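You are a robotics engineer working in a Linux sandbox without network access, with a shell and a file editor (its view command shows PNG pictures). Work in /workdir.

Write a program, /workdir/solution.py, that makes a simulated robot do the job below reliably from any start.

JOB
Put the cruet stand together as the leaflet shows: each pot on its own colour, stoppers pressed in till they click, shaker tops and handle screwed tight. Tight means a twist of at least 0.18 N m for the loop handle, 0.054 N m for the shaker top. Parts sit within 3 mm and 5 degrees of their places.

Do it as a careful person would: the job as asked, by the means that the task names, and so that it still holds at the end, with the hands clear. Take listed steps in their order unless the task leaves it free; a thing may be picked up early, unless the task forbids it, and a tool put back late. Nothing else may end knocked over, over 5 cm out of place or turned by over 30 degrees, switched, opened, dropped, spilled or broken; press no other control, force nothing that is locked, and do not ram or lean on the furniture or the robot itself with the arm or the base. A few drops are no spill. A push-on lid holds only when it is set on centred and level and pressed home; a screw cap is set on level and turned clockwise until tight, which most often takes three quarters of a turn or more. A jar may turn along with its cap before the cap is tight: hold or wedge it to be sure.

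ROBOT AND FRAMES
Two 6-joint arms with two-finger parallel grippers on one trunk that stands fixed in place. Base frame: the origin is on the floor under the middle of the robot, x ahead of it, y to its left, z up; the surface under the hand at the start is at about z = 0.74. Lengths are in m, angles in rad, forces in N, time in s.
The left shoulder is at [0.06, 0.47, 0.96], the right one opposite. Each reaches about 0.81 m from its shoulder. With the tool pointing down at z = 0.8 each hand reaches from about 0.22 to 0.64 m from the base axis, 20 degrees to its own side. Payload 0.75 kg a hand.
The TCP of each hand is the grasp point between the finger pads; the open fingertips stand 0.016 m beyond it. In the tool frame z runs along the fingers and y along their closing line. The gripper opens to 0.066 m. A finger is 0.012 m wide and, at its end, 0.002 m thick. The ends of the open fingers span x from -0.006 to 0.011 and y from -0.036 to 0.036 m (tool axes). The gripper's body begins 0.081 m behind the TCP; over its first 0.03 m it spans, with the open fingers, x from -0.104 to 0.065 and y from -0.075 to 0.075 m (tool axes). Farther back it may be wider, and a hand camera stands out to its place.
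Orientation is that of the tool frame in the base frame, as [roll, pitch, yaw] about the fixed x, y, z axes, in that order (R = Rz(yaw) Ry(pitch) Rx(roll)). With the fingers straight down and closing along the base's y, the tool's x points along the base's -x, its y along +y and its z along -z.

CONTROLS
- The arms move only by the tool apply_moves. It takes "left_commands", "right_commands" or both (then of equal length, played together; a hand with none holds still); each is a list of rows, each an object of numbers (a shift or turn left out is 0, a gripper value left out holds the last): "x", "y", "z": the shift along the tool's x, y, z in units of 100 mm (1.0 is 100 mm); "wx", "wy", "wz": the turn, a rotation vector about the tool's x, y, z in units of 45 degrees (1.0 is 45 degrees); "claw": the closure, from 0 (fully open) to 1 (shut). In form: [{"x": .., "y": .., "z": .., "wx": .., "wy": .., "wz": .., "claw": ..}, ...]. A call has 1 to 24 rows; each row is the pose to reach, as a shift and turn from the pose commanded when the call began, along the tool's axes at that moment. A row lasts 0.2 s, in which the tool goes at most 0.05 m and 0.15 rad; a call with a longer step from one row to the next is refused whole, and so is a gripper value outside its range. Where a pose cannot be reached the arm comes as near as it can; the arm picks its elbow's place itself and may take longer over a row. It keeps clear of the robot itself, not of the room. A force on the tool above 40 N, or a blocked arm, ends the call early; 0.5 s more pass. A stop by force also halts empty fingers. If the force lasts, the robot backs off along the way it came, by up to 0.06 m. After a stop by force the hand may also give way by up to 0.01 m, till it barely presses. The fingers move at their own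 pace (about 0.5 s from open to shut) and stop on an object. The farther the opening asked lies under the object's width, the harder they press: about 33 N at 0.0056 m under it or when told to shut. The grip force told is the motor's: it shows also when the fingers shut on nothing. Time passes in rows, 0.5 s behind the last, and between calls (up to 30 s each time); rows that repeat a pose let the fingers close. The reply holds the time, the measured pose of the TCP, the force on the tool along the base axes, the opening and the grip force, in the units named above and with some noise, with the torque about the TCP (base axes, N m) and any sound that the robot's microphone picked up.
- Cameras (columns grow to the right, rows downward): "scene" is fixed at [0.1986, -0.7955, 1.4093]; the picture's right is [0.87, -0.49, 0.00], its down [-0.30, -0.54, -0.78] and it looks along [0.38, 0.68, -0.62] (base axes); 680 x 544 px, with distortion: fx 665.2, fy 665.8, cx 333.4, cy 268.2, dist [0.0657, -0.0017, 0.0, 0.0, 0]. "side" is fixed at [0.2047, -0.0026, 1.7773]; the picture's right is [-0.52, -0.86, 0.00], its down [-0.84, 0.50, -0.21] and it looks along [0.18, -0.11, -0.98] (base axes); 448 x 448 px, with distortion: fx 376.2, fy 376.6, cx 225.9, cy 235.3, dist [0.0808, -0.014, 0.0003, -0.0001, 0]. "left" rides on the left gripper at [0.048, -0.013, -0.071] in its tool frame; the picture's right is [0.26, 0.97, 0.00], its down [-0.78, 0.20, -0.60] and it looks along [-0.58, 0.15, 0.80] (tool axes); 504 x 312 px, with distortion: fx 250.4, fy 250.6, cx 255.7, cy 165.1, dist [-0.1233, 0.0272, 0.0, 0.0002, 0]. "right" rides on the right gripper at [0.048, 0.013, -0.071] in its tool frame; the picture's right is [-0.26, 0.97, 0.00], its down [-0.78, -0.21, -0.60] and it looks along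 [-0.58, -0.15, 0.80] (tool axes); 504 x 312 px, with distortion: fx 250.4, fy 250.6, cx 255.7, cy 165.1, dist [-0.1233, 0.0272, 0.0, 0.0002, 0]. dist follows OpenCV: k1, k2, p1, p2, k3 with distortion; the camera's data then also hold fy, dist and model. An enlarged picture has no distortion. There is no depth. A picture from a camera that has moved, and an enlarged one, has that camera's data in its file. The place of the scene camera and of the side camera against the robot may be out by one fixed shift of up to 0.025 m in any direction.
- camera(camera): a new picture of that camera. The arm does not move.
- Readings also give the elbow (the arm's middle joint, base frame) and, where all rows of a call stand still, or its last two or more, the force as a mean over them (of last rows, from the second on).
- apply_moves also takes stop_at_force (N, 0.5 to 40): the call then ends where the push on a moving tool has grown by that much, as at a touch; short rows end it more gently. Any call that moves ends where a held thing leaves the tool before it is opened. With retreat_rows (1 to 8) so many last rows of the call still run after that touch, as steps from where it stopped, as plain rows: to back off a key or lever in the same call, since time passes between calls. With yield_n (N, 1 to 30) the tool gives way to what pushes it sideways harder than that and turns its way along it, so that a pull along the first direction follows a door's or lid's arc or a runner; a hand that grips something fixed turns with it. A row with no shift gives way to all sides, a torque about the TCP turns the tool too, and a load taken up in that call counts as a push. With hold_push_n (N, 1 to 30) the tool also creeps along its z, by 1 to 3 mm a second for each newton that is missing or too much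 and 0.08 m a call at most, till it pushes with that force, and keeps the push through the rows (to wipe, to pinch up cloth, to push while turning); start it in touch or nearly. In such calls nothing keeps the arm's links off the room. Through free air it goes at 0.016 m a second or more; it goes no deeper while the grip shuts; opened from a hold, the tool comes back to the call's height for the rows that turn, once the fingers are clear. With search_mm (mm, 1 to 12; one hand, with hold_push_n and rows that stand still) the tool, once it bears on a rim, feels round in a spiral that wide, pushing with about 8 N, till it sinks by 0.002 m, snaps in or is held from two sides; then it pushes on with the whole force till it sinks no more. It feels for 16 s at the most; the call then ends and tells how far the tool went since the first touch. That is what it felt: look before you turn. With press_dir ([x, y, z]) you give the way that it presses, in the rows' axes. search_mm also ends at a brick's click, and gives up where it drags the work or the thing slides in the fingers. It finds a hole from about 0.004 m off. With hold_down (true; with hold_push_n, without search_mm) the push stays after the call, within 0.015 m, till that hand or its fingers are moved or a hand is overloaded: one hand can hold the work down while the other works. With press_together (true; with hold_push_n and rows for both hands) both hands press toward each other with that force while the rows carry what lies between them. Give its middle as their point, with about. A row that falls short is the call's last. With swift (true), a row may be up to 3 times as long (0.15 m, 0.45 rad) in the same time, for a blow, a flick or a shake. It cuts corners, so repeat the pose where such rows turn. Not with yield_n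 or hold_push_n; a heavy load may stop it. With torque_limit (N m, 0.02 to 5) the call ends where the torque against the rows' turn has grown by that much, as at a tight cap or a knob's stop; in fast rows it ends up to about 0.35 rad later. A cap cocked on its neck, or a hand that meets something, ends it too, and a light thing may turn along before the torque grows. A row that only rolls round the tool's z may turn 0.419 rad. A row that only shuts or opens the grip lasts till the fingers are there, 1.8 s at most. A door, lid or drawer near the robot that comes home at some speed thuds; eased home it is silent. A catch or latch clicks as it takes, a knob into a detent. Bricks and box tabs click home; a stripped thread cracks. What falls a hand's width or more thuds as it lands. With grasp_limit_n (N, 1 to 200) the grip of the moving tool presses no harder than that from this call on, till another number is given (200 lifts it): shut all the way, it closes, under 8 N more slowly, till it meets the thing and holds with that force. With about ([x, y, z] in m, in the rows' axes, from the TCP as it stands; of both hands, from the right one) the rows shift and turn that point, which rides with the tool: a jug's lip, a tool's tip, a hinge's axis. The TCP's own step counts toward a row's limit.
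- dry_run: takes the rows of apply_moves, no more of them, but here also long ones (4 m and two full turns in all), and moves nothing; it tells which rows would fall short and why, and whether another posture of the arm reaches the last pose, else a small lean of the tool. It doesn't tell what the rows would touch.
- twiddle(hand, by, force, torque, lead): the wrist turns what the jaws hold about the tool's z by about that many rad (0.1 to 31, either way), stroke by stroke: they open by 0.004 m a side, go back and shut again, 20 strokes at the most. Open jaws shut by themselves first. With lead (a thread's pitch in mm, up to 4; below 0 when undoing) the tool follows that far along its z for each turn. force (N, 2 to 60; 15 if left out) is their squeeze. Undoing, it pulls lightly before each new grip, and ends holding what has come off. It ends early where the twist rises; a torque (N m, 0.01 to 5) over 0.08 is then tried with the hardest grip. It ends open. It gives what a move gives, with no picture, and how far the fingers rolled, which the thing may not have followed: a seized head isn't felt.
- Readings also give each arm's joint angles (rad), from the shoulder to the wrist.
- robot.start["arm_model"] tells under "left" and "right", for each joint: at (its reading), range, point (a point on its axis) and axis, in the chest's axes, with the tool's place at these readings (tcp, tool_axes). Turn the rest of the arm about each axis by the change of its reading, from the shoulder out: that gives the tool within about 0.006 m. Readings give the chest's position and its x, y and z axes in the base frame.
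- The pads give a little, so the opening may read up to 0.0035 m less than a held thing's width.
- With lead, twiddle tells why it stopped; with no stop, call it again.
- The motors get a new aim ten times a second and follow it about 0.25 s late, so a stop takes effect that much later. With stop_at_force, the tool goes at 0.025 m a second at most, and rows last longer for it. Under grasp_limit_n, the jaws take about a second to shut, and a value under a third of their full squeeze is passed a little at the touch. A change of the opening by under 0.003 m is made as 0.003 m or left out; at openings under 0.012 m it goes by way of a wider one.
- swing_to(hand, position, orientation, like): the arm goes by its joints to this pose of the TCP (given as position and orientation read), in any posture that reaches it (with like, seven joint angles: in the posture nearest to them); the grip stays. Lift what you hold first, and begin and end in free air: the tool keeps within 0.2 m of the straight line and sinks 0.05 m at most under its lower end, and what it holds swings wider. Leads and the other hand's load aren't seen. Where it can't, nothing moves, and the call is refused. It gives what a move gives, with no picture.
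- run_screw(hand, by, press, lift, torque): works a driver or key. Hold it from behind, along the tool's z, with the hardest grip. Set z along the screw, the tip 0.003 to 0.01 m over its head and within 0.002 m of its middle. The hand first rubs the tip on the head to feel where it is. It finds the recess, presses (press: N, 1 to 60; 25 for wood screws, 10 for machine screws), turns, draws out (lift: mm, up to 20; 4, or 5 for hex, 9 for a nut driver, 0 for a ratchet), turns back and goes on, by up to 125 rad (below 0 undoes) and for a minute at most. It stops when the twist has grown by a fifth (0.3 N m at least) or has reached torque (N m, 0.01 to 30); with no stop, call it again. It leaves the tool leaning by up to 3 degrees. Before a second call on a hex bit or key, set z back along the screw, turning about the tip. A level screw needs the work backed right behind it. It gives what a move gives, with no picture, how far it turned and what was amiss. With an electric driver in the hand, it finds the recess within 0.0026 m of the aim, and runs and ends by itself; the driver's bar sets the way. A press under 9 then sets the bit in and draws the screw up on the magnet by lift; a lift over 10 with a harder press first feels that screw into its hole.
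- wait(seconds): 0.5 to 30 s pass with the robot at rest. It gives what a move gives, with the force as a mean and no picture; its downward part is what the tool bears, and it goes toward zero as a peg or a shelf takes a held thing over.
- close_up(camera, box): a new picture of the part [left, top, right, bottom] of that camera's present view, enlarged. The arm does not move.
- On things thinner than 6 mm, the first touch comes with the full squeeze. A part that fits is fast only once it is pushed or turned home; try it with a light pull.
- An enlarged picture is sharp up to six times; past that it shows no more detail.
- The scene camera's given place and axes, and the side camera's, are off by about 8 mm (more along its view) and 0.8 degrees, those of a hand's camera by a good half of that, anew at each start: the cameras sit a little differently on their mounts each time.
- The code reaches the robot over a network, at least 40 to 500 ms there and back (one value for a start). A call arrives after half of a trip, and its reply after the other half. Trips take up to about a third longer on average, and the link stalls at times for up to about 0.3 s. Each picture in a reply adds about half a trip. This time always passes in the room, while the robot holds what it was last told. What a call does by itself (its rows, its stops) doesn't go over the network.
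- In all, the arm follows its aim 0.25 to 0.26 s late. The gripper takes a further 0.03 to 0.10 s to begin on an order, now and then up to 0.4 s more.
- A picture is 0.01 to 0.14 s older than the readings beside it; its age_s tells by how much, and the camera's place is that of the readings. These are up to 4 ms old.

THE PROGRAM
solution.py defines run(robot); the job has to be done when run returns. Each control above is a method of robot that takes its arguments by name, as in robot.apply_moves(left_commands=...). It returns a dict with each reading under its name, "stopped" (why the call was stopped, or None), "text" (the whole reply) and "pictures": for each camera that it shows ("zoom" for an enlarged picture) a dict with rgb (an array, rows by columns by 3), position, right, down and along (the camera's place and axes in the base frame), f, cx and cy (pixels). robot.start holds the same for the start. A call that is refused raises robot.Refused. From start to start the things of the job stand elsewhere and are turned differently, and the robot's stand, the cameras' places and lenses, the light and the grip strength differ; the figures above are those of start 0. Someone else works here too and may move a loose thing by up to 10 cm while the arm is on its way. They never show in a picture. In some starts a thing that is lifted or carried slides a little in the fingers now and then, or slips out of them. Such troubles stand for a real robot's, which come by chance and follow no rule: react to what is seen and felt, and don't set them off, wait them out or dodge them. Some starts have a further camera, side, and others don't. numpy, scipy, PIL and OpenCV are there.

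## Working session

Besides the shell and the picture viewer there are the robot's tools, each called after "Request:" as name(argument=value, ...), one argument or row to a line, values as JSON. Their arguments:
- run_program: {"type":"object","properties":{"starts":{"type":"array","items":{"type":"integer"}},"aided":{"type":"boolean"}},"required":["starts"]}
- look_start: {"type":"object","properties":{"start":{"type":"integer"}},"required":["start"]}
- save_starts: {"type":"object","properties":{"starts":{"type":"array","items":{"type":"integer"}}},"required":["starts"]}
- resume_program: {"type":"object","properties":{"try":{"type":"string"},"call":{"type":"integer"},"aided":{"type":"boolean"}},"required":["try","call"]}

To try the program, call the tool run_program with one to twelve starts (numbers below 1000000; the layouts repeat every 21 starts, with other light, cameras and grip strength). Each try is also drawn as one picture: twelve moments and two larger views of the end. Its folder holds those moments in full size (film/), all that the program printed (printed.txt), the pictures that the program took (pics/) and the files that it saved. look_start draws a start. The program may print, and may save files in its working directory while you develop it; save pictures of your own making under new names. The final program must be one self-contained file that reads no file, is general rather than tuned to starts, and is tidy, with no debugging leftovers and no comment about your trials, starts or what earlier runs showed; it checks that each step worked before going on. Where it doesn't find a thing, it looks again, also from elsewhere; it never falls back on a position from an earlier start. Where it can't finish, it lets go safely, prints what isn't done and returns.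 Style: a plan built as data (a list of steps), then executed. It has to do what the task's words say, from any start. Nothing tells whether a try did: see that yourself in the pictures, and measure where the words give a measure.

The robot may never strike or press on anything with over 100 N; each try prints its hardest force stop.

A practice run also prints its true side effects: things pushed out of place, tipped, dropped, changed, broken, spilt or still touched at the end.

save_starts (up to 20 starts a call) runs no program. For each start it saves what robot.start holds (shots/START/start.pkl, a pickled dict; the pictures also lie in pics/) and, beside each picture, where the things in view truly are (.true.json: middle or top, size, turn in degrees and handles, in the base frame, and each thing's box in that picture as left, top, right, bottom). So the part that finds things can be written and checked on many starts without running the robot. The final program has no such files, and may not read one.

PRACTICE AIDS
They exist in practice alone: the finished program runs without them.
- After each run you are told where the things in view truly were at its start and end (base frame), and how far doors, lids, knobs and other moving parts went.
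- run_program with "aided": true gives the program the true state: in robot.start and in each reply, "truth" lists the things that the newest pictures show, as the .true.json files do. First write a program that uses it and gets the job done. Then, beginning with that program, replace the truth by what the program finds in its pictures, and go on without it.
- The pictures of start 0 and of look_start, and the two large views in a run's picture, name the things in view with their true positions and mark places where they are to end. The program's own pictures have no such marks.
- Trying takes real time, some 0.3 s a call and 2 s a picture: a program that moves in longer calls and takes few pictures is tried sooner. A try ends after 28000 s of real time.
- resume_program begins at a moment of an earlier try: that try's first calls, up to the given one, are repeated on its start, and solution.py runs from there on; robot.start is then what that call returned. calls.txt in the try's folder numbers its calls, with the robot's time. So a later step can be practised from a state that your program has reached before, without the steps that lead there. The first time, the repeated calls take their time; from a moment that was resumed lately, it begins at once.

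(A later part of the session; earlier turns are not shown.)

```bash
cd /workdir && cat src/a_math.py src/b_arm.py
```

```text
import collections
import copy
import functools

import cv2
import numpy as np
from scipy import ndimage
from scipy.spatial import ConvexHull
from scipy.spatial.transform import Rotation

MM = 0.001
DEG = np.pi / 180
TABLE = 0.74
EX, EY, EZ = np.eye(3)
AZIMUTHS = np.arange(36) * 10 * DEG


LOG = []


def log(*a):
    for sink in LOG: sink(*a)


class Trouble(Exception):
    """A step did not work out; the text says what was seen or felt."""


class Lost(Trouble):
    def __init__(self, thing):
        super().__init__('the %s is not where it was expected' % thing.name)
        self.thing = thing


# ------------------------------------------------------------------ geometry

def unit(v):
    v = np.asarray(v, float)
    return v / (np.linalg.norm(v, axis=-1, keepdims=True) + 1e-12)


def wrap(angle):
    return (angle + np.pi) % (2 * np.pi) - np.pi


def pose(shift=(0, 0, 0), turn=(0, 0, 0)):
    """4 x 4 transform(s) from shift(s) and rotation vector(s)."""
    shift, turn = np.broadcast_arrays(np.asarray(shift, float), np.asarray(turn, float))
    T = np.zeros(shift.shape[:-1] + (4, 4))
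    T[..., :3, :3] = Rotation.from_rotvec(np.array(turn).reshape(-1, 3)).as_matrix().reshape(T[..., :3, :3].shape)
    T[..., :3, 3] = shift
    T[..., 3, 3] = 1
    return T


def spin(axis, angle):
    return pose(turn=np.asarray(angle, float)[..., None] * axis)


def nudge(six):
    return pose(six[..., :3], six[..., 3:])


def gap_between(A, B):
    """Shift and rotation vector that lead from A to B, in A's axes."""
    D = np.linalg.inv(A) @ B
    turn = Rotation.from_matrix(D[..., :3, :3].reshape(-1, 3, 3)).as_rotvec()
    return np.concatenate([D[..., :3, 3], turn.reshape(D.shape[:-2] + (3,))], -1)


def carry(T, points):
    return points @ np.swapaxes(T[..., :3, :3], -1, -2) + T[..., None, :3, 3]


def raised(T, height):
    return pose(np.asarray(height, float)[..., None] * EZ) @ T


def heading(v):
    return np.arctan2(v[..., 1], v[..., 0])


def lean(T):
    return np.arccos(np.clip(T[..., 2, 2], -1, 1))


def plumb(T, point, height):
    """T stood upright at this height, with a point of it kept over the same spot."""
    return pose((*carry(T, point[None])[0, :2], height), EZ * heading(T[:3, 0]))


def leeway(T, frame, shifts, turns):
    """Covariance of a nudge of T, from spreads along (mm) and about (degrees) the axes of frame."""
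    effect = gap_between(T, frame @ nudge(np.eye(6) * 1e-4) @ np.linalg.inv(frame) @ T) / 1e-4
    spread = np.r_[np.broadcast_to(shifts, 3) * MM, np.broadcast_to(turns, 3) * DEG]
    return effect.T * spread ** 2 @ effect


def tool_pose(point, azimuth, tilt=0.0, roll=0.0):
    """Fingers down, swung by tilt toward azimuth; with no roll the camera is on the trailing side."""
    return pose(point) @ spin(EZ, azimuth) @ spin(EY, np.pi - np.asarray(tilt)) @ spin(EZ, roll)


# ---------------------------------------------------------------- kinematics

SHOULDER = {'left': np.array([0.06, 0.47, 0.96]), 'right': np.array([0.06, -0.47, 0.96])}
JOINT_SIGN = {'left': np.array([-1, 1, 1, -1, 1, -1]), 'right': np.ones(6)}
UPPER_ARM, ELBOW_CRANK, FOREARM, HAND = 0.30585, 0.19595, 0.3, 0.1997
JOINT_LOW = np.array([-2.0, -1.6, 0.2, -2.8, -1.7, -2.82])
JOINT_HIGH = np.array([2.0, 1.17, 2.55, 2.8, 2.05, 2.82])


def forward(shoulder, q):
    """Tool pose, and each joint's axis and a point on it."""
    q = np.asarray(q, float)
    waist = pose(shoulder, q[..., :1] * EZ)
    upper = waist @ spin(EY, q[..., 1] + ELBOW_CRANK)
    elbow = upper @ pose(UPPER_ARM * EZ, (q[..., 2:3] - ELBOW_CRANK) * EY)
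    forearm = elbow @ pose(FOREARM * EZ, q[..., 3:4] * EZ)
    wrist = forearm @ spin(EY, q[..., 4])
    tool = wrist @ pose(HAND * EZ, q[..., 5:] * EZ)
    links = (waist, 2), (upper, 1), (elbow, 1), (forearm, 2), (wrist, 1), (tool, 2)
    return tool, np.stack([T[..., :3, k] for T, k in links], -2), np.stack([T[..., :3, 3] for T, _ in links], -2)


def refine(shoulder, q, T):
    """Rounded joint readings, sharpened by the tool pose T that was read with them."""
    tool, axes, points = forward(shoulder, q)
    J = np.hstack([np.cross(axes, tool[:3, 3] - points), axes])
    miss = (gap_between(tool, T).reshape(2, 3) @ tool[:3, :3].T).ravel()
    weighted = J * np.repeat([100, 3], 3)
    return q + np.linalg.solve(weighted @ J.T + 0.5 * np.eye(6), weighted @ miss)


def inverse(shoulder, T):
    """Joint angles with the elbow up and the wrist bent forward; the elbow reads 0 where T is too far."""
    w = T[..., :3, 3] - HAND * T[..., :3, 2] - shoulder
    cosine = ((w * w).sum(-1) - UPPER_ARM ** 2 - FOREARM ** 2) / (2 * UPPER_ARM * FOREARM)
    bend = np.arccos(np.clip(cosine, -1, 1))
    waist = heading(w)
    upper = (np.arctan2(np.hypot(w[..., 0], w[..., 1]), w[..., 2])
             - np.arctan2(FOREARM * np.sin(bend), UPPER_ARM + FOREARM * np.cos(bend)))
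    M = spin(EY, -upper - bend) @ spin(EZ, -waist) @ T
    return np.stack([waist, upper - ELBOW_CRANK, np.where(cosine < 1, bend + ELBOW_CRANK, 0),
                     np.arctan2(M[..., 1, 2], M[..., 0, 2]), np.arccos(np.clip(M[..., 2, 2], -1, 1)),
                     np.arctan2(M[..., 2, 1], -M[..., 2, 0])], -1)
from a_math import *


GIVE = np.array([0.3, 0.19, 0.28, 0.4, 0.4, 0]) * DEG


def camera_frame(picture):
    axes = np.stack([picture['right'], picture['down'], picture['along']], 1)
    return pose(picture['position'], Rotation.from_matrix(axes).as_rotvec())


class Arm:
    """One arm, driven in true joint angles, with its sag and joint play taken out of the commands."""

    def __init__(self, robot, side):
        self.robot, self.side = robot, side
        self.errors = np.zeros(15)
        self.slack, self.trim = np.zeros(6), np.zeros(6)
        self.read(robot.start)
        self.first_picture = robot.start['pictures'][side]
        self.told_mount = np.linalg.inv(forward(SHOULDER[side], self.reading)[0]) @ camera_frame(self.first_picture)
        self.sent, self.snaps = self.reading, 0
        self.load = self.hold = self.grasp = self.source = None

    def read(self, reply):
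        side = self.side
        T = pose(reply[side + '_position'], Rotation.from_euler('xyz', reply[side + '_orientation']).as_rotvec())
        self.reading = refine(SHOULDER[side], np.delete(reply[side + '_joint angles'], 2) * JOINT_SIGN[side], T)
        self.gap = reply[side + '_finger_gap']
        self.twist = reply[side + '_torque'][2]
        self.force = np.array(reply[side + '_force'])

    @property
    def offset(self):
        return self.errors[:6]

    @property
    def shoulder(self):
        return SHOULDER[self.side] + self.errors[6:9]

    @property
    def mount(self):
        return self.told_mount @ nudge(self.errors[9:])

    @property
    def q(self):
        return self.reading + self.offset

    @property
    def tool(self):
        return self.place(self.q)

    def place(self, q):
        return forward(self.shoulder, q)[0]

    def solve(self, T):
        return inverse(self.shoulder, T)

    def aim(self, q, slack):
        """The command under which the joints come to rest at the reading q."""
        wrist, tip = np.linalg.norm(forward(np.zeros(3), q)[2][4:, :2], axis=1)
        droop = 2.16 * wrist + 0.8 * tip - 0.28
        sag = np.array([0, droop, 0.58, 0, 1.5 * (tip - wrist), 0])
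        play = np.array([0.27, 0.18 + 0.48 * droop, 0.38, 0.1, 0.06, 0.22])
        return q + (play * slack - sag) * DEG

    def call(self, name, **arguments):
        reply = getattr(self.robot, name)(**arguments)
        self.read(reply)
        self.snaps += 'snap' in str(reply.get('heard'))
        log('    STOPPED', self.side, reply['stopped'], self.force) if reply['stopped'] else None
        log('    HEARD', reply.get('heard')) if reply.get('heard') else None
        if reply['stopped']:
            self.sent, self.slack, self.trim = self.reading, np.zeros(6), np.zeros(6)
        if self.load and self.gap < self.grasp.width - 5 * MM:
            thing, self.load = self.load, None
            thing.pose = self.tool @ self.hold
            raise Lost(thing)
        return reply

    def follow(self, path, step=0.04, claw=None, rest=0, pressed=False, strain=None, **options):
        """Go through these joint angles; returns why the robot stopped early, if it did.

        A pressed arm is held back by something, so its command is not where its readings suggest."""
        q, slack, legs = self.sent if pressed else self.reading, self.slack, []
        last = first = self.aim(q, slack)
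        for goal in np.reshape(path, (-1, 6)) - self.offset:
            way = goal - q if strain is None else strain
            slack = np.where(np.abs(way) > 0.04 * DEG, np.sign(way), slack)
            line = self.place(np.linspace(q, goal, 9))
            pace = np.linalg.norm(gap_between(line[:-1], line[1:]).reshape(-1, 2, 3), axis=2).max(0) * 8
            for between in np.linspace(q, goal, int(max(pace[0] / step, pace[1] / 0.135)) + 2)[1:]:
                command = self.aim(between, slack)
                hop = np.linalg.norm(gap_between(*self.place([last, command])).reshape(2, 3), axis=1)
                legs += [(c, slack) for c in np.linspace(last, command, int(max(hop / (0.049, 0.148))) + 2)[1:]]
                last = command
            q = goal
        legs, self.sent = legs + legs[-1:] * rest, q
        while legs:
            batch, legs = legs[:24], legs[24:]
            moves = gap_between(self.place(first), self.place([c for c, _ in batch]))
            first, self.slack = batch[-1]
            stopped = self.rows(moves, claw, **options)
            if stopped:
                return stopped
        return None

    def rows(self, moves, claw=None, **options):
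        scaled = np.reshape(moves, (-1, 6)) / np.repeat([0.1, np.pi / 4], 3)
        rows = [dict(zip(('x', 'y', 'z', 'wx', 'wy', 'wz'), map(float, row))) for row in scaled]
        if claw is not None:
            rows = [dict(row, claw=float(claw)) for row in rows]
        return self.call('apply_moves', **{self.side + '_commands': rows}, **options)['stopped']

    def line(self, goal, step=0.02, **options):
        """Straight to this pose of the tool."""
        start = self.place(self.sent + self.offset) if options.get('pressed') else self.tool
        way = gap_between(start, goal)
        count = int(max(np.linalg.norm(way[:3]) / step, np.linalg.norm(way[3:]) / 0.12)) + 1
        path = self.solve(start @ nudge(np.linspace(0, 1, count + 1)[1:, None] * way))
        return self.follow(np.unwrap(np.vstack([self.q, path]), axis=0)[1:], step * 1.2, **options)

    def settle(self, goal, point, within, tries=3):
        """Bring a point that rides with the tool over where it would be with the tool at goal.

        The big joints have much play, so the last millimetres are made up without turning them back."""
        point = np.append(point, 1)
        for attempt in range(tries):
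            now = self.tool
            miss, turn = ((goal - now) @ point)[:3], now[:3, :3] @ gap_between(now, goal)[3:]
            if np.linalg.norm(miss * (1, 1, 0.6)) > 3.5 * MM or np.linalg.norm(turn) > 1.6 * DEG:
                self.line(goal)
            elif np.linalg.norm(miss[:2]) > within:
                _, axes, points = forward(self.shoulder, self.q)
                weights = 1 / np.r_[np.array([0.3, 0.3, 2]) * MM, [0.8 * DEG] * 3]
                J = np.hstack([np.cross(axes, (now @ point)[:3] - points), axes]) * weights
                for _ in range(3):
                    change = np.linalg.solve(J @ J.T + np.eye(6) / (1.2 * DEG) ** 2, J @ (np.r_[miss, turn] * weights))
                    J[:3] *= (change * self.slack >= 0)[:3, None]
                self.follow(self.q + 0.75 * change)
            else:
                break
        return ((goal - self.tool) @ point)[:3]

    def lift(self, height, step=0.02, **options):
        return self.line(raised(self.tool, height), step, **options)

    def roll(self, angle, pace, **options):
        """Turn the last joint alone; what the arm presses with stays on."""
        moves = np.linspace(0, angle, int(abs(angle) / pace) + 2)[1:, None] * np.eye(6)[5]
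        stopped = self.rows(moves, **options)
        self.sent = np.append(self.sent[:5], self.reading[5])
        return stopped

    def idle_twist(self):
        """What the wrist's own friction reads as when it turns clockwise in free air."""
        twists = []
        for _ in range(5):
            self.roll(5 * DEG, 0.1)
            twists.append(self.twist)
        return np.median(twists[1:])

    def press(self, goal, newtons):
        """Bear straight down with about this force, keeping the tool over goal and turned like it."""
        now = self.tool
        level = self.q + wrap(self.solve(raised(goal, now[2, 3] - goal[2, 3])) - self.q)
        _, axes, points = forward(self.shoulder, self.q)
        strain = GIVE * (np.cross(axes, now[:3, 3] - points) @ (-newtons * EZ))
        self.trim += 0.6 * (level - self.q)
        return self.follow(level + strain + self.trim, 0.006, pressed=True, strain=strain)

    def relax(self):
        """Stop pressing: bring the command back to where the arm is."""
        way = gap_between(*self.place([self.aim(self.sent, self.slack), self.aim(self.reading, 0)]))
        self.sent, self.slack, self.trim = self.reading, np.zeros(6), np.zeros(6)
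        count = int(max(np.linalg.norm(way.reshape(2, 3), axis=1) / (0.045, 0.14))) + 1
        self.rows(np.linspace(0, 1, count + 1)[1:, None] * way)

    def jaws(self, gap, **options):
        self.rows(np.zeros(6), np.clip(1 - gap / 0.066, 0, 1), **options)
```

```bash
cd /workdir && cat src/c_shape.py src/e_plan.py src/f_bench.py
```

```text
from b_arm import *


# -------------------------------------------------------------------- shapes

def thinned(rows, count):
    """About count of the rows, evenly spread but with no regular stride."""
    return rows[np.arange(len(rows)) * 0.618034 % 1 * len(rows) < count]


class Shape:
    """Turned pieces, each a profile of (radius, height) in mm that runs from the foot outward and up.

    A piece is (profile, frame, creases): creases lists the corners that show as a line."""

    def __init__(self, *pieces, lines=(), solids=(), step=1.6):
        self.shiny, self.round, self.flat = False, len(pieces) == 1, len(pieces) > 2
        rows, cones = [], []
        for profile, frame, creases in pieces:
            profile = np.array(profile, float)
            run = np.diff(profile, axis=0)
            normal = unit(run[:, ::-1] * (1, -1))
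            closed = np.allclose(profile[0], profile[-1])
            for i, ((r, z), (dr, dz)) in enumerate(zip(profile, run)):
                cones.append(np.r_[frame[:3, 3], frame[:3, 2], np.array([r, z, dr, dz]) * MM])
                convex = run[i - 1, 0] * dz - run[i - 1, 1] * dr > 0
                if r > 0 and (i or closed) and (convex or i in creases):
                    a = np.linspace(0, 2 * np.pi, int(2 * np.pi * r / step) + 6, endpoint=False)
                    rows.append(self.edge(frame, a, (r, z), None, normal[i - 1], normal[i], 0, i in creases))
                if normal[i, 0] > 0.05:
                    count = int(round(np.hypot(dr, dz) / step))
                    for t in (np.arange(count) + 0.5) / max(count, 1):
                        rows.append(self.edge(frame, np.arange(48) * np.pi / 24, profile[i] + t * run[i],
                                              unit(run[i]), normal[i], normal[i], np.pi / 48, False))
        for a, b in np.array(lines, float).reshape(-1, 2, 3):
            points = np.linspace(a, b, int(np.linalg.norm(b - a) / step) + 2)[1:-1] * MM
            rows.append(np.hstack([points, np.tile(np.r_[unit(b - a), EZ, EZ, 2], (len(points), 1))]))
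        rows = np.vstack(rows)
        self.points, self.tangents, self.faces = rows[:, :3], rows[:, 3:6], rows[:, 6:12].reshape(-1, 2, 3)
        self.crease, self.ruled = rows[:, 12] > 0, rows[:, 12] > 1
        self.levels = (self.faces * self.points[:, None]).sum(2)
        self.cones = np.array(cones)
        self.middle = EZ * (self.points[:, 2].min() + self.points[:, 2].max()) / 2
        self.radius = np.linalg.norm(self.points - self.middle, axis=1).max()
        walls = self.cones[self.cones[:, 9] > 1.1 * MM]
        self.solids = np.vstack([walls, np.reshape(solids, (-1, 10))])
        self.skin = self.points[np.unique(np.round(self.points / (self.radius / 6)), axis=0, return_index=True)[1]]
        inward = np.where(self.ruled[:, None], self.middle - self.points, -self.faces.sum(1))
        self.core = thinned(self.points + min(4 * MM, self.radius / 5) * unit(inward), 24)

    @staticmethod
    def edge(frame, a, at, along, before, after, half, crease):
        def swept(v, angle):
            return np.stack([v[0] * np.cos(angle), v[0] * np.sin(angle), v[1] + 0 * angle], 1) @ frame[:3, :3].T
        tangent = swept((1, 0), a + np.pi / 2) if along is None else swept(along, a)
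        return np.hstack([swept(at, a) * MM + frame[:3, 3], tangent, swept(before, a - half),
                          swept(after, a + half), np.full((len(a), 1), crease)])

    def outline(self, eye, up):
        """Points and tangents of the edges that show from eye, in the shape's own frame."""
        facing = self.faces @ eye - self.levels
        front = facing > 0
        marked = (front[:, 0] != front[:, 1]) | (self.crease & front.any(1))
        if self.shiny:
            # Where polished metal mirrors the table it hardly shows; what shows is the part that mirrors the room.
            bright = front & (2 * facing * (self.faces @ up) > ((eye - self.points) @ up)[:, None])
            marked = (bright[:, 0] != bright[:, 1]) | self.ruled
        pick = thinned(np.flatnonzero(marked), 600)
        pick = pick[~self.hides(eye, self.points[pick] + 0.15 * MM * unit(self.faces[pick].sum(1)))]
        return self.points[pick], self.tangents[pick]

    def rests(self):
        """The poses in which the shape can stay put on the table, with its middle over the origin."""
        if self.flat:
            return [np.eye(4)]
        section = (self.points - self.middle)[:, ::2]
        hull, poses = section[ConvexHull(section).vertices], []
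        for a, b in zip(hull, np.roll(hull, 1, 0)):
            along = unit(b - a)
            down = unit(a - (a @ along) * along)
            if down[0] > -1e-3 and a @ along < -2 * MM and b @ along > 2 * MM:
                poses.append(pose((0, 0, a @ down), EY * np.arctan2(down[0], -down[1])) @ pose(-self.middle))
        return sorted(poses, key=lean)

    def polished(self):
        twin = copy.copy(self)
        twin.shiny = True
        return twin

    def hides(self, eye, points):
        length = np.linalg.norm(points - eye, axis=1)[:, None]
        ray = (points - eye) / length
        start, axis = eye - self.cones[:, :3], self.cones[:, 3:6]
        r0, z0, dr, dz = self.cones[:, 6:].T
        height, climb = (start * axis).sum(1), ray @ axis.T
        u0, u1 = r0 * dz + dr * (height - z0), dr * climb
        rr, rd, dd = (start ** 2).sum(1) - height ** 2, ray @ start.T - height * climb, 1 - climb ** 2
        a, b, c = dz ** 2 * dd - u1 ** 2, dz ** 2 * rd - u0 * u1, dz ** 2 * rr - u0 ** 2
        flat = np.abs(dz) < 1e-9
        square = np.where(flat, 0, b * b - a * c)
        hit = np.zeros(len(points), bool)
        for sign in (1, -1):
            t = (sign * np.sqrt(np.abs(square)) - b) / np.where(np.abs(a) < 1e-20, 1e-20, a)
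            r, z = np.sqrt(np.abs(rr + 2 * t * rd + t * t * dd)) - r0, height + t * climb - z0
            share = (r * dr + z * dz) / (dr * dr + dz * dz)
            hit |= ((square >= 0) & (t > 0) & (t < length - 0.5 * MM) & (np.abs(share - 0.5) <= 0.5)
                    & (np.abs(r * dz - z * dr) < 1e-8)).any(1)
        return hit


def piece(profile, creases=(), at=(0, 0, 0), turn=(0, 0, 0)):
    return profile, pose(np.array(at) * MM, turn), creases


def rod(start, end, radius):
    way = np.subtract(end, start)
    return np.r_[np.array(start) * MM, unit(way), radius * MM, 0, 0, np.linalg.norm(way) * MM]


def around(index, radius=56.0):
    return radius * np.cos(index * np.pi / 3), radius * np.sin(index * np.pi / 3), 0


def finger_skin():
    """Points on a finger, in the tool frame and counted from its pad."""
    sections = np.array([(-75, -27, 36, 9, 35), (-57, -27, 39, 8, 32), (-48, -25, 30, 8, 29), (-34, -20, 24.5, 6, 22),
                         (-8, -10.5, 15, 4, 11), (16, -4, 7.5, 1.5, 2.5)])
    points = []
    for z in np.r_[-75:-8:9, -8:17:4]:
        back, front, inner, outer = (np.interp(z, sections[:, 0], column) for column in sections.T[1:])
        across = np.interp((0, 0.1, 0.3, 0.55, 0.8, 0.98, 1), (0, 1), (back, front))
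        points += [(x, y, z) for x, y in zip(across, np.r_[inner, outer * np.array([0.7, 1, 1, 1, 0.75]), 1.5])]
    return np.array(points) * MM


FINGER_SKIN = finger_skin()
WELLS = ('brown', 'green', 'white', 'yellow', 'black', 'red')
WELL_RADIUS = (22.2, 22.2, 19.2, 19.2, 19.2, 22.2)
LOOP_HEIGHT = 117.2
BOARD = np.array([(99.8, 25.8, 9.5), (-99.8, 25.8, 9.5), (-99.8, -25.8, 9.5), (99.8, -25.8, 9.5)])
TUBE = np.stack([21 + 4.4 * np.cos(np.arange(21) * np.pi / 10), 4.4 * np.sin(np.arange(21) * np.pi / 10)], 1).round(9)
SHAPES = {
    'base': Shape(piece([(0, 0), (85.45, 0), (85.45, 11), (84.45, 12), (0, 12)]),
                  piece([(4, 12), (4, 73), (3, 74), (0, 74)]),
                  *[piece([(r + 1.4, 16), (r + 0.1, 14), (0, 14)], (1,), around(i)) for i, r in enumerate(WELL_RADIUS)],
                  step=2.5),
    'gallery': Shape(piece([(0, 0), (10.5, 0), (10.5, 19.2), (9.7, 20), (5.4, 20), (4.6, 19.2), (4.6, 2)], (5,)),
                     *[piece([(r + 0.3, 0), (r + 2.65, 0), (r + 2.65, 7.3), (r + 2.45, 7.5), (r + 0.9, 7.5),
                              (r + 0.3, 6.9), (r + 0.3, 0)], (), around(i)) for i, r in enumerate(WELL_RADIUS)],
                     lines=[carry(spin(EZ, i * np.pi / 3), np.array([(10, y, 7), (53 - r, y, 7)]))
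                            for i, r in enumerate(WELL_RADIUS) for y in (-2.8, 2.8)],
                     solids=[rod((0, 0, 3.5), np.add(around(i, 36), (0, 0, 3.5)), 3.5) for i in range(6)], step=2.5),
    'collar': Shape(piece([(0, 0), (9.15, 0), (10, 0.85), (10, 29.15), (9.15, 30), (5.9, 30), (4.6, 28.7), (4.6, 2)],
                          (3, 6)), step=1.2),
    'cruet': Shape(piece([(0, 0), (20.3, 0), (21.1, 0.8), (21.1, 69), (10.95, 91.6), (10.95, 107.4), (10.35, 108),
                          (8, 108), (7.1, 107.1), (7.1, 80)], (8,))),
    'shaker': Shape(piece([(0, 0), (16.9, 0), (18.1, 1.2), (18.1, 51.8), (17.2, 52.6), (14.3, 52.6), (14.3, 60),
                           (13.3, 61), (11.4, 61), (11.1, 60.7), (11.1, 30)], (9,))),
    'crock': Shape(piece([(0, 0), (17.1, 0), (18.1, 1), (18.1, 51.7), (17.8, 52), (15.5, 52), (14.75, 51.25),
                          (14.75, 4)], (6,))),
    'liner': Shape(piece([(0, 0), (12.85, 0), (14.1, 1.25), (14.1, 42), (18, 42), (18, 50.6), (17.6, 51), (12.15, 51),
                          (11, 49.85), (11, 4)], (8,))),
    'lid': Shape(piece([(0, 0), (10.2, 0), (10.2, 6.4), (18.1, 6.4), (18.1, 8.9), (5.3, 11), (7.1, 14.3), (7.1, 23.4),
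                        (3.7, 27), (0, 27)]), step=1.2),
    'top': Shape(piece([(0, 0), (18.05, 0), (18.05, 10.15), (15.6, 16.4), (10.1, 20), (0, 20)], (3, 4)), step=1.2),
    'stopper': Shape(piece([(0, 0), (4.9, 0), (6.35, 1.45), (6.35, 11.1), (9.75, 11.1), (10.45, 11.8), (10.45, 14.1),
                            (9.75, 14.8), (7.1, 14.8), (10, 20.1), (10, 30.1), (6.2, 35), (0, 35)]), step=1),
    'handle': Shape(piece([(0, 0), (12, 0), (12.2, 0.2), (12.2, 4.8), (12, 5), (8.5, 5), (6.55, 96.9), (0, 96.9)]),
                    piece(TUBE, (), (0, 0, LOOP_HEIGHT), EY * np.pi / 2),
                    solids=[rod((-4, 0, LOOP_HEIGHT), (4, 0, LOOP_HEIGHT), 22)]),
    'rest': Shape(*[piece([(10.9, 9.5), (10.9, 22), (7, 22), (7, 9.5)], (1, 2), (x, 0, 0)) for x in (-24, 26, 76)],
                  piece([(3.8, 9.5), (3.8, 29.5), (0, 29.5)], (), (-76.2, 0, 0)),
                  lines=np.stack([BOARD, np.roll(BOARD, 1, 0)], 1), step=2.5,
                  solids=[rod((-100, y, 5), (100, y, 5), 5.5) for y in np.linspace(-21.5, 21.5, 6)]),
}
from d_view import *


# ------------------------------------------------------------------ planning

class Thing:
    """A part of the kit or of its surroundings; pose is None while it is not known where it is."""

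    def __init__(self, name, kind, colour):
        self.name, self.kind, self.colour, self.shape = name, kind, colour, SHAPES[kind]
        self.pose = None
        self.doubtful = self.fitted = self.fast = False
        self.host = self.guide = self.socket = self.entry = None

    @property
    def seat(self):
        """Where the thing belongs on its host."""
        return self.host.pose @ pose(self.socket)

    @property
    def mouth(self):
        """Where the thing is when, on its way down, it first meets its guide."""
        return self.guide.pose @ pose((*self.socket[:2], self.entry + (self.seat - self.guide.pose)[2, 3]))

    @property
    def middle(self):
        return carry(self.pose, self.shape.middle[None])[0]

    @property
    def skin(self):
        return carry(self.pose, self.shape.skin)


def block(xs, ys, zs):
    return np.stack(np.meshgrid(xs, ys, zs), -1).reshape(-1, 3) * MM


BODY_SKIN = np.vstack([block((-19, 19), np.linspace(-75, 75, 9), (-76, -110)),
                       block((0,), np.linspace(-66, 66, 8), (-76,)),
                       block((38, 62), (-22, 0, 22), (-68, -100)),
                       block((-104, -83, -62, -41), (-24, 0, 24), (-81,)),
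                       block((-104,), (-24, 24), (-105, -130)),
                       block((-40, 40), (-40, 40), (-135, -170, -210))])
TRUNK = rod((0, 0, 0), (0, 0, 1500), 150)


def hand_skin(gap):
    """Points on the gripper, and the distance that each is to keep."""
    finger = FINGER_SKIN + (0, gap / 2, 0)
    points = np.vstack([finger, finger * (1, -1, 1), BODY_SKIN])
    return points, np.interp(points[:, 2], (-0.1, -0.06, 0.01), (0.008, 0.002, 0))


def solids_of(shape, T):
    return np.hstack([carry(T, shape.solids[:, :3]), shape.solids[:, 3:6] @ T[:3, :3].T, shape.solids[:, 6:]])


def room(points, keep, solids, horizon=0.04):
    """For each set of points (sets x points x 3), how far it stays from the solids, up to horizon."""
    flat = points.reshape(-1, 3)
    free = np.full(len(flat), horizon)
    for start, axis, (r0, z0, dr, dz) in zip(solids[:, :3], solids[:, 3:6], solids[:, 6:]):
        middle, extent = start + axis * (z0 + dz / 2), np.abs(axis) * dz / 2 + max(r0, r0 + dr) + horizon
        near = np.flatnonzero(np.abs(flat[:, 0] - middle[0]) < extent[0])
        near = near[(np.abs(flat[near, 1:] - middle[1:]) < extent[1:]).all(1)]
        if len(near):
            away = flat[near] - middle
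            z = away @ axis
            side = np.sqrt(np.abs((away * away).sum(1) - z * z)) - r0 - dr * np.clip(z / dz + 0.5, 0, 1)
            end = np.abs(z) - dz / 2
            distance = np.where((side > 0) & (end > 0), np.hypot(side, end), np.maximum(side, end))
            free[near] = np.minimum(free[near], distance)
    return (free.reshape(points.shape[:-1]) - keep).min(-1)


def ease(q):
    """How far the joints are from their limits, from a stretched elbow and from a straight wrist."""
    limits = np.minimum(q - JOINT_LOW, JOINT_HIGH - q).min(-1)
    return np.minimum(limits, np.minimum(q[..., 2] - 0.45, q[..., 4] - 0.2))


class Space:
    """What a hand has to keep clear of: solids, and a ground that rises wherever nothing is known."""

    def __init__(self, solids, ground):
        self.solids, self.ground = solids, ground

    def headroom(self, points, keep):
        return (points[..., 2] - self.ground(points) - keep).min(-1)


def burden(arm, tools, gap, space, rise=0.03):
    """Cost of standing at each of these tool poses; infinite where the arm cannot or the hand would touch."""
    q = arm.solve(tools)
    margin = np.minimum(ease(q), ease(arm.solve(raised(tools, rise))))
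    cost = np.full(margin.shape, np.inf)
    able = margin > 0
    skin, keep = hand_skin(gap)
    able[able] = space.headroom(carry(tools[able], skin), 2 * keep) > 0.8 * MM
    clearance = room(carry(tools[able], skin), keep, space.solids, 0.025)
    cost[able] = np.where(clearance > 0, 3 * np.exp(-margin[able] / 0.15) + 3 * np.exp(-np.abs(clearance) / 0.003)
                          + 0.05 * q[able][..., 3] ** 2 + 0.02 * q[able][..., 5] ** 2, np.inf)
    return cost


def route(arm, goal, space, load=np.zeros((0, 3))):
    """Joint angles that lead from where the arm is to goal, up, over and down again."""
    skin, keep = hand_skin(arm.gap)
    skin, keep = np.vstack([skin, load]), np.r_[keep, np.zeros(len(load))]

    def clearance(points):
        return np.minimum(room(points, keep, space.solids), space.headroom(points, keep))

    def ladder(q):
        rungs = [q]
        for above in arm.solve(raised(arm.place(q), np.arange(1, 6) * 0.028)):
            if ease(above) < -0.05 or np.abs(above - rungs[-1]).max() > 0.5:
                break
            rungs.append(above)
        return rungs + [rungs[-1] - (0, 0.1 * k, 0, 0, 0, 0) for k in range(1, 8)]

    up, down = ladder(arm.q), ladder(goal)
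    for i, j in sorted(np.ndindex(len(up), len(down)), key=lambda pair: sum(pair) + 0.2 * abs(pair[0] - pair[1])):
        ends = carry(arm.place([up[i], down[j]]), skin)
        length = max(np.linalg.norm(ends[1] - ends[0], axis=1).max(), 0.15 * np.abs(up[i] - down[j]).max())
        if ends[..., 2].min() < TABLE + min(0.115, 0.6 * length) or clearance(ends).min() <= 0:
            continue
        share = np.linspace(0, 1, int(length / 0.012) + 3)
        wanted = np.minimum(0.022, (clearance(ends) + 0.5 * length * np.stack([share, 1 - share], 1)).min(1) - 2 * MM)
        if (clearance(carry(arm.place(up[i] + share[:, None] * (down[j] - up[i])), skin)) > wanted).all():
            return np.array(up[1:i + 1] + down[j::-1])
    raise Trouble('there is no free way for the %s arm' % arm.side)
from e_plan import *

KIT = (('base', 'base', 'metal'), ('collar', 'collar', 'metal'), ('gallery', 'gallery', 'metal'),
       ('oil cruet', 'cruet', 'green'), ('vinegar cruet', 'cruet', 'brown'), ('sauce cruet', 'cruet', 'red'),
       ('oil stopper', 'stopper', 'green'), ('vinegar stopper', 'stopper', 'brown'),
       ('sauce stopper', 'stopper', 'red'), ('salt shaker', 'shaker', 'white'), ('pepper shaker', 'shaker', 'black'),
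       ('first top', 'top', 'metal'), ('second top', 'top', 'metal'), ('crock', 'crock', 'yellow'),
       ('liner', 'liner', 'blue'), ('lid', 'lid', 'yellow'), ('handle', 'handle', 'metal'), ('rest', 'rest', 'wood'))
PARKED = (0.25, -15, 1.08, 0, 0)
OPEN = 0.066


def station(arm, distance, azimuth, height, tilt, roll):
    """Joint angles for a tool pose given around the shoulder, in degrees and mirrored for the left arm."""
    mirror = 1 if arm.side == 'right' else -1
    azimuth = mirror * azimuth * DEG
    point = SHOULDER[arm.side] * (1, 1, 0) + (distance * np.cos(azimuth), distance * np.sin(azimuth), height)
    return arm.solve(tool_pose(point, azimuth, tilt * DEG, mirror * roll * DEG))


def hull_of(points):
    """The sides of an outline round the points: outward normals, and how far out each side lies."""
    normals = spin(EZ, np.arange(24) * np.pi / 12)[:, :2, 0]
    return normals, (points @ normals.T).max(0)


def outside(hull, points):
    return (points[..., :2] @ hull[0].T - hull[1]).max(-1)


class Bench:
    """The arms, what is known of the things on the table, and the ways to look at them."""

    def __init__(self, robot):
        self.robot = robot
        self.arms = [Arm(robot, side) for side in SHOULDER]
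        self.things = {name: Thing(name, kind, colour) for name, kind, colour in KIT}
        self.base = self.things['base']
        self.dice, self.failures = np.random.default_rng(0), 0
        self.forget()

    def forget(self):
        self.rig, self.field, self.court, self.back = Rig(self.arms), None, None, 0.8
        for thing in self.things.values():
            thing.pose = None
        for arm in self.arms:
            arm.errors = np.zeros(15)

    def missing(self):
        return [thing for thing in self.things.values() if thing.pose is None]

    def standing(self, *skip):
        held = [arm.load for arm in self.arms]
        return [t for t in self.things.values() if t.pose is not None and t not in skip and t not in held]

    def solids(self, *skip):
        return np.vstack([TRUNK] + [solids_of(t.shape, t.pose) for t in self.standing(*skip)])

    def space(self, *skip):
        return Space(self.solids(*skip), self.ground)

    def fence(self):
        """Take the patch that the kit is spread over as the only part of the table that is known to be clear."""
        points = np.vstack([thing.skin[:, :2] for thing in self.standing()])
        self.field = hull_of(np.array([thing.middle[:2] for thing in self.standing()]))
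        self.court, self.back = hull_of(np.vstack([points, points * (0, 1)])), points[:, 0].max()

    def table(self, radius):
        """Places on the table where a disc of this radius lies within the patch."""
        places = block(np.arange(250, 750, 12), np.arange(-700, 700, 12), (1000 * TABLE,))
        return places[outside(self.field, places) < -radius]

    def ground(self, points):
        beyond = 0.13 if self.court is None else outside(self.court, points)
        unknown = max([0] + [2 * thing.shape.middle[2] + 0.005 for thing in self.missing() if thing.kind != 'handle'])
        return TABLE + np.maximum(np.clip(1.2 * (beyond - 0.03), unknown, 0.15),
                                  np.clip(2.5 * (points[..., 0] - self.back - 0.03), 0, 0.35))

    def others(self, arm, *skip):
        shown = [(t.shape, t.pose) for t in self.standing(*skip)]
        return shown + ([(arm.load.shape, arm.tool @ arm.hold)] if arm and arm.load and arm.load not in skip else [])

    def go(self, arm, goal, **options):
        load = carry(arm.hold, arm.load.shape.skin) if arm.load else np.zeros((0, 3))
        stopped = arm.follow(route(arm, goal, self.space(), load), **options)
        if stopped:
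            raise Trouble('the %s arm was stopped on its way: %s' % (arm.side, stopped))

    def park(self, arm):
        goal = station(arm, *PARKED)
        if np.abs(goal - arm.q).max() > 0.15:
            self.go(arm, goal)

    def make_way(self, arm):
        for other in self.arms:
            if other is not arm:
                self.park(other)

    def note(self, view, thing, T, shape):  # dev
        self.robot.note('fit', name=thing.name, pose=T, errors=view.arm.errors.copy(), q=view.reading, gap=view.gap, side=view.arm.side, others=[(t.kind, t.pose) for t in self.standing(thing)], shiny=shape.shiny, pic=view.number, told=view.arm.told_mount)  # dev

    def wide(self, arm):
        arm.call('wait', seconds=0.5)
        return View(self.robot.camera(camera=arm.side)['pictures'][arm.side], arm)

    def zoom(self, arm, box):
        return View(self.robot.close_up(camera=arm.side, box=[int(edge) for edge in box])['pictures']['zoom'], arm)

    def photo(self, arm, points, border=0.0):
        """An enlarged picture that takes in these points."""
        arm.call('wait', seconds=0.5)
        lens = View(arm.first_picture, arm, arm.reading)
        uv, pad = lens.project(points), border / lens.pixel(points.mean(0)) + 3
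        low, high = np.clip(uv.min(0) - pad, 0, lens.size), np.clip(uv.max(0) + pad, 0, lens.size)
        half = np.maximum((high - low) / 2, 24)
        middle = np.clip((low + high) / 2, half, lens.size - half)
        return self.zoom(arm, np.round(np.r_[middle - half, middle + half]))

    def viewpoints(self, arm, point, distance, count=1500):
        """Joint angles from which the camera has the point in free sight, and what each costs."""
        draw = self.dice.uniform
        tools = tool_pose(np.zeros((count, 3)), heading(point - arm.shoulder) + draw(-1.3, 1.3, count),
                          draw(0, 1, count) ** 2, draw(-np.pi, np.pi, count))
        sight = arm.mount[:3, :3] @ unit((0, -0.26, 1))
        aim = arm.mount[:3, 3] + sight * draw(0.9, 1.15, (count, 1)) * distance
        tools[:, :3, 3] = point - np.einsum('nij,nj->ni', tools[:, :3, :3], aim)
        tools = tools[(tools[:, :3, :3] @ sight)[:, 2] < -0.55]
        cost = burden(arm, raised(tools, -0.02), arm.gap + 0.02, self.space(), 0.02)
        return arm.solve(tools[np.isfinite(cost)]), cost[np.isfinite(cost)]
```

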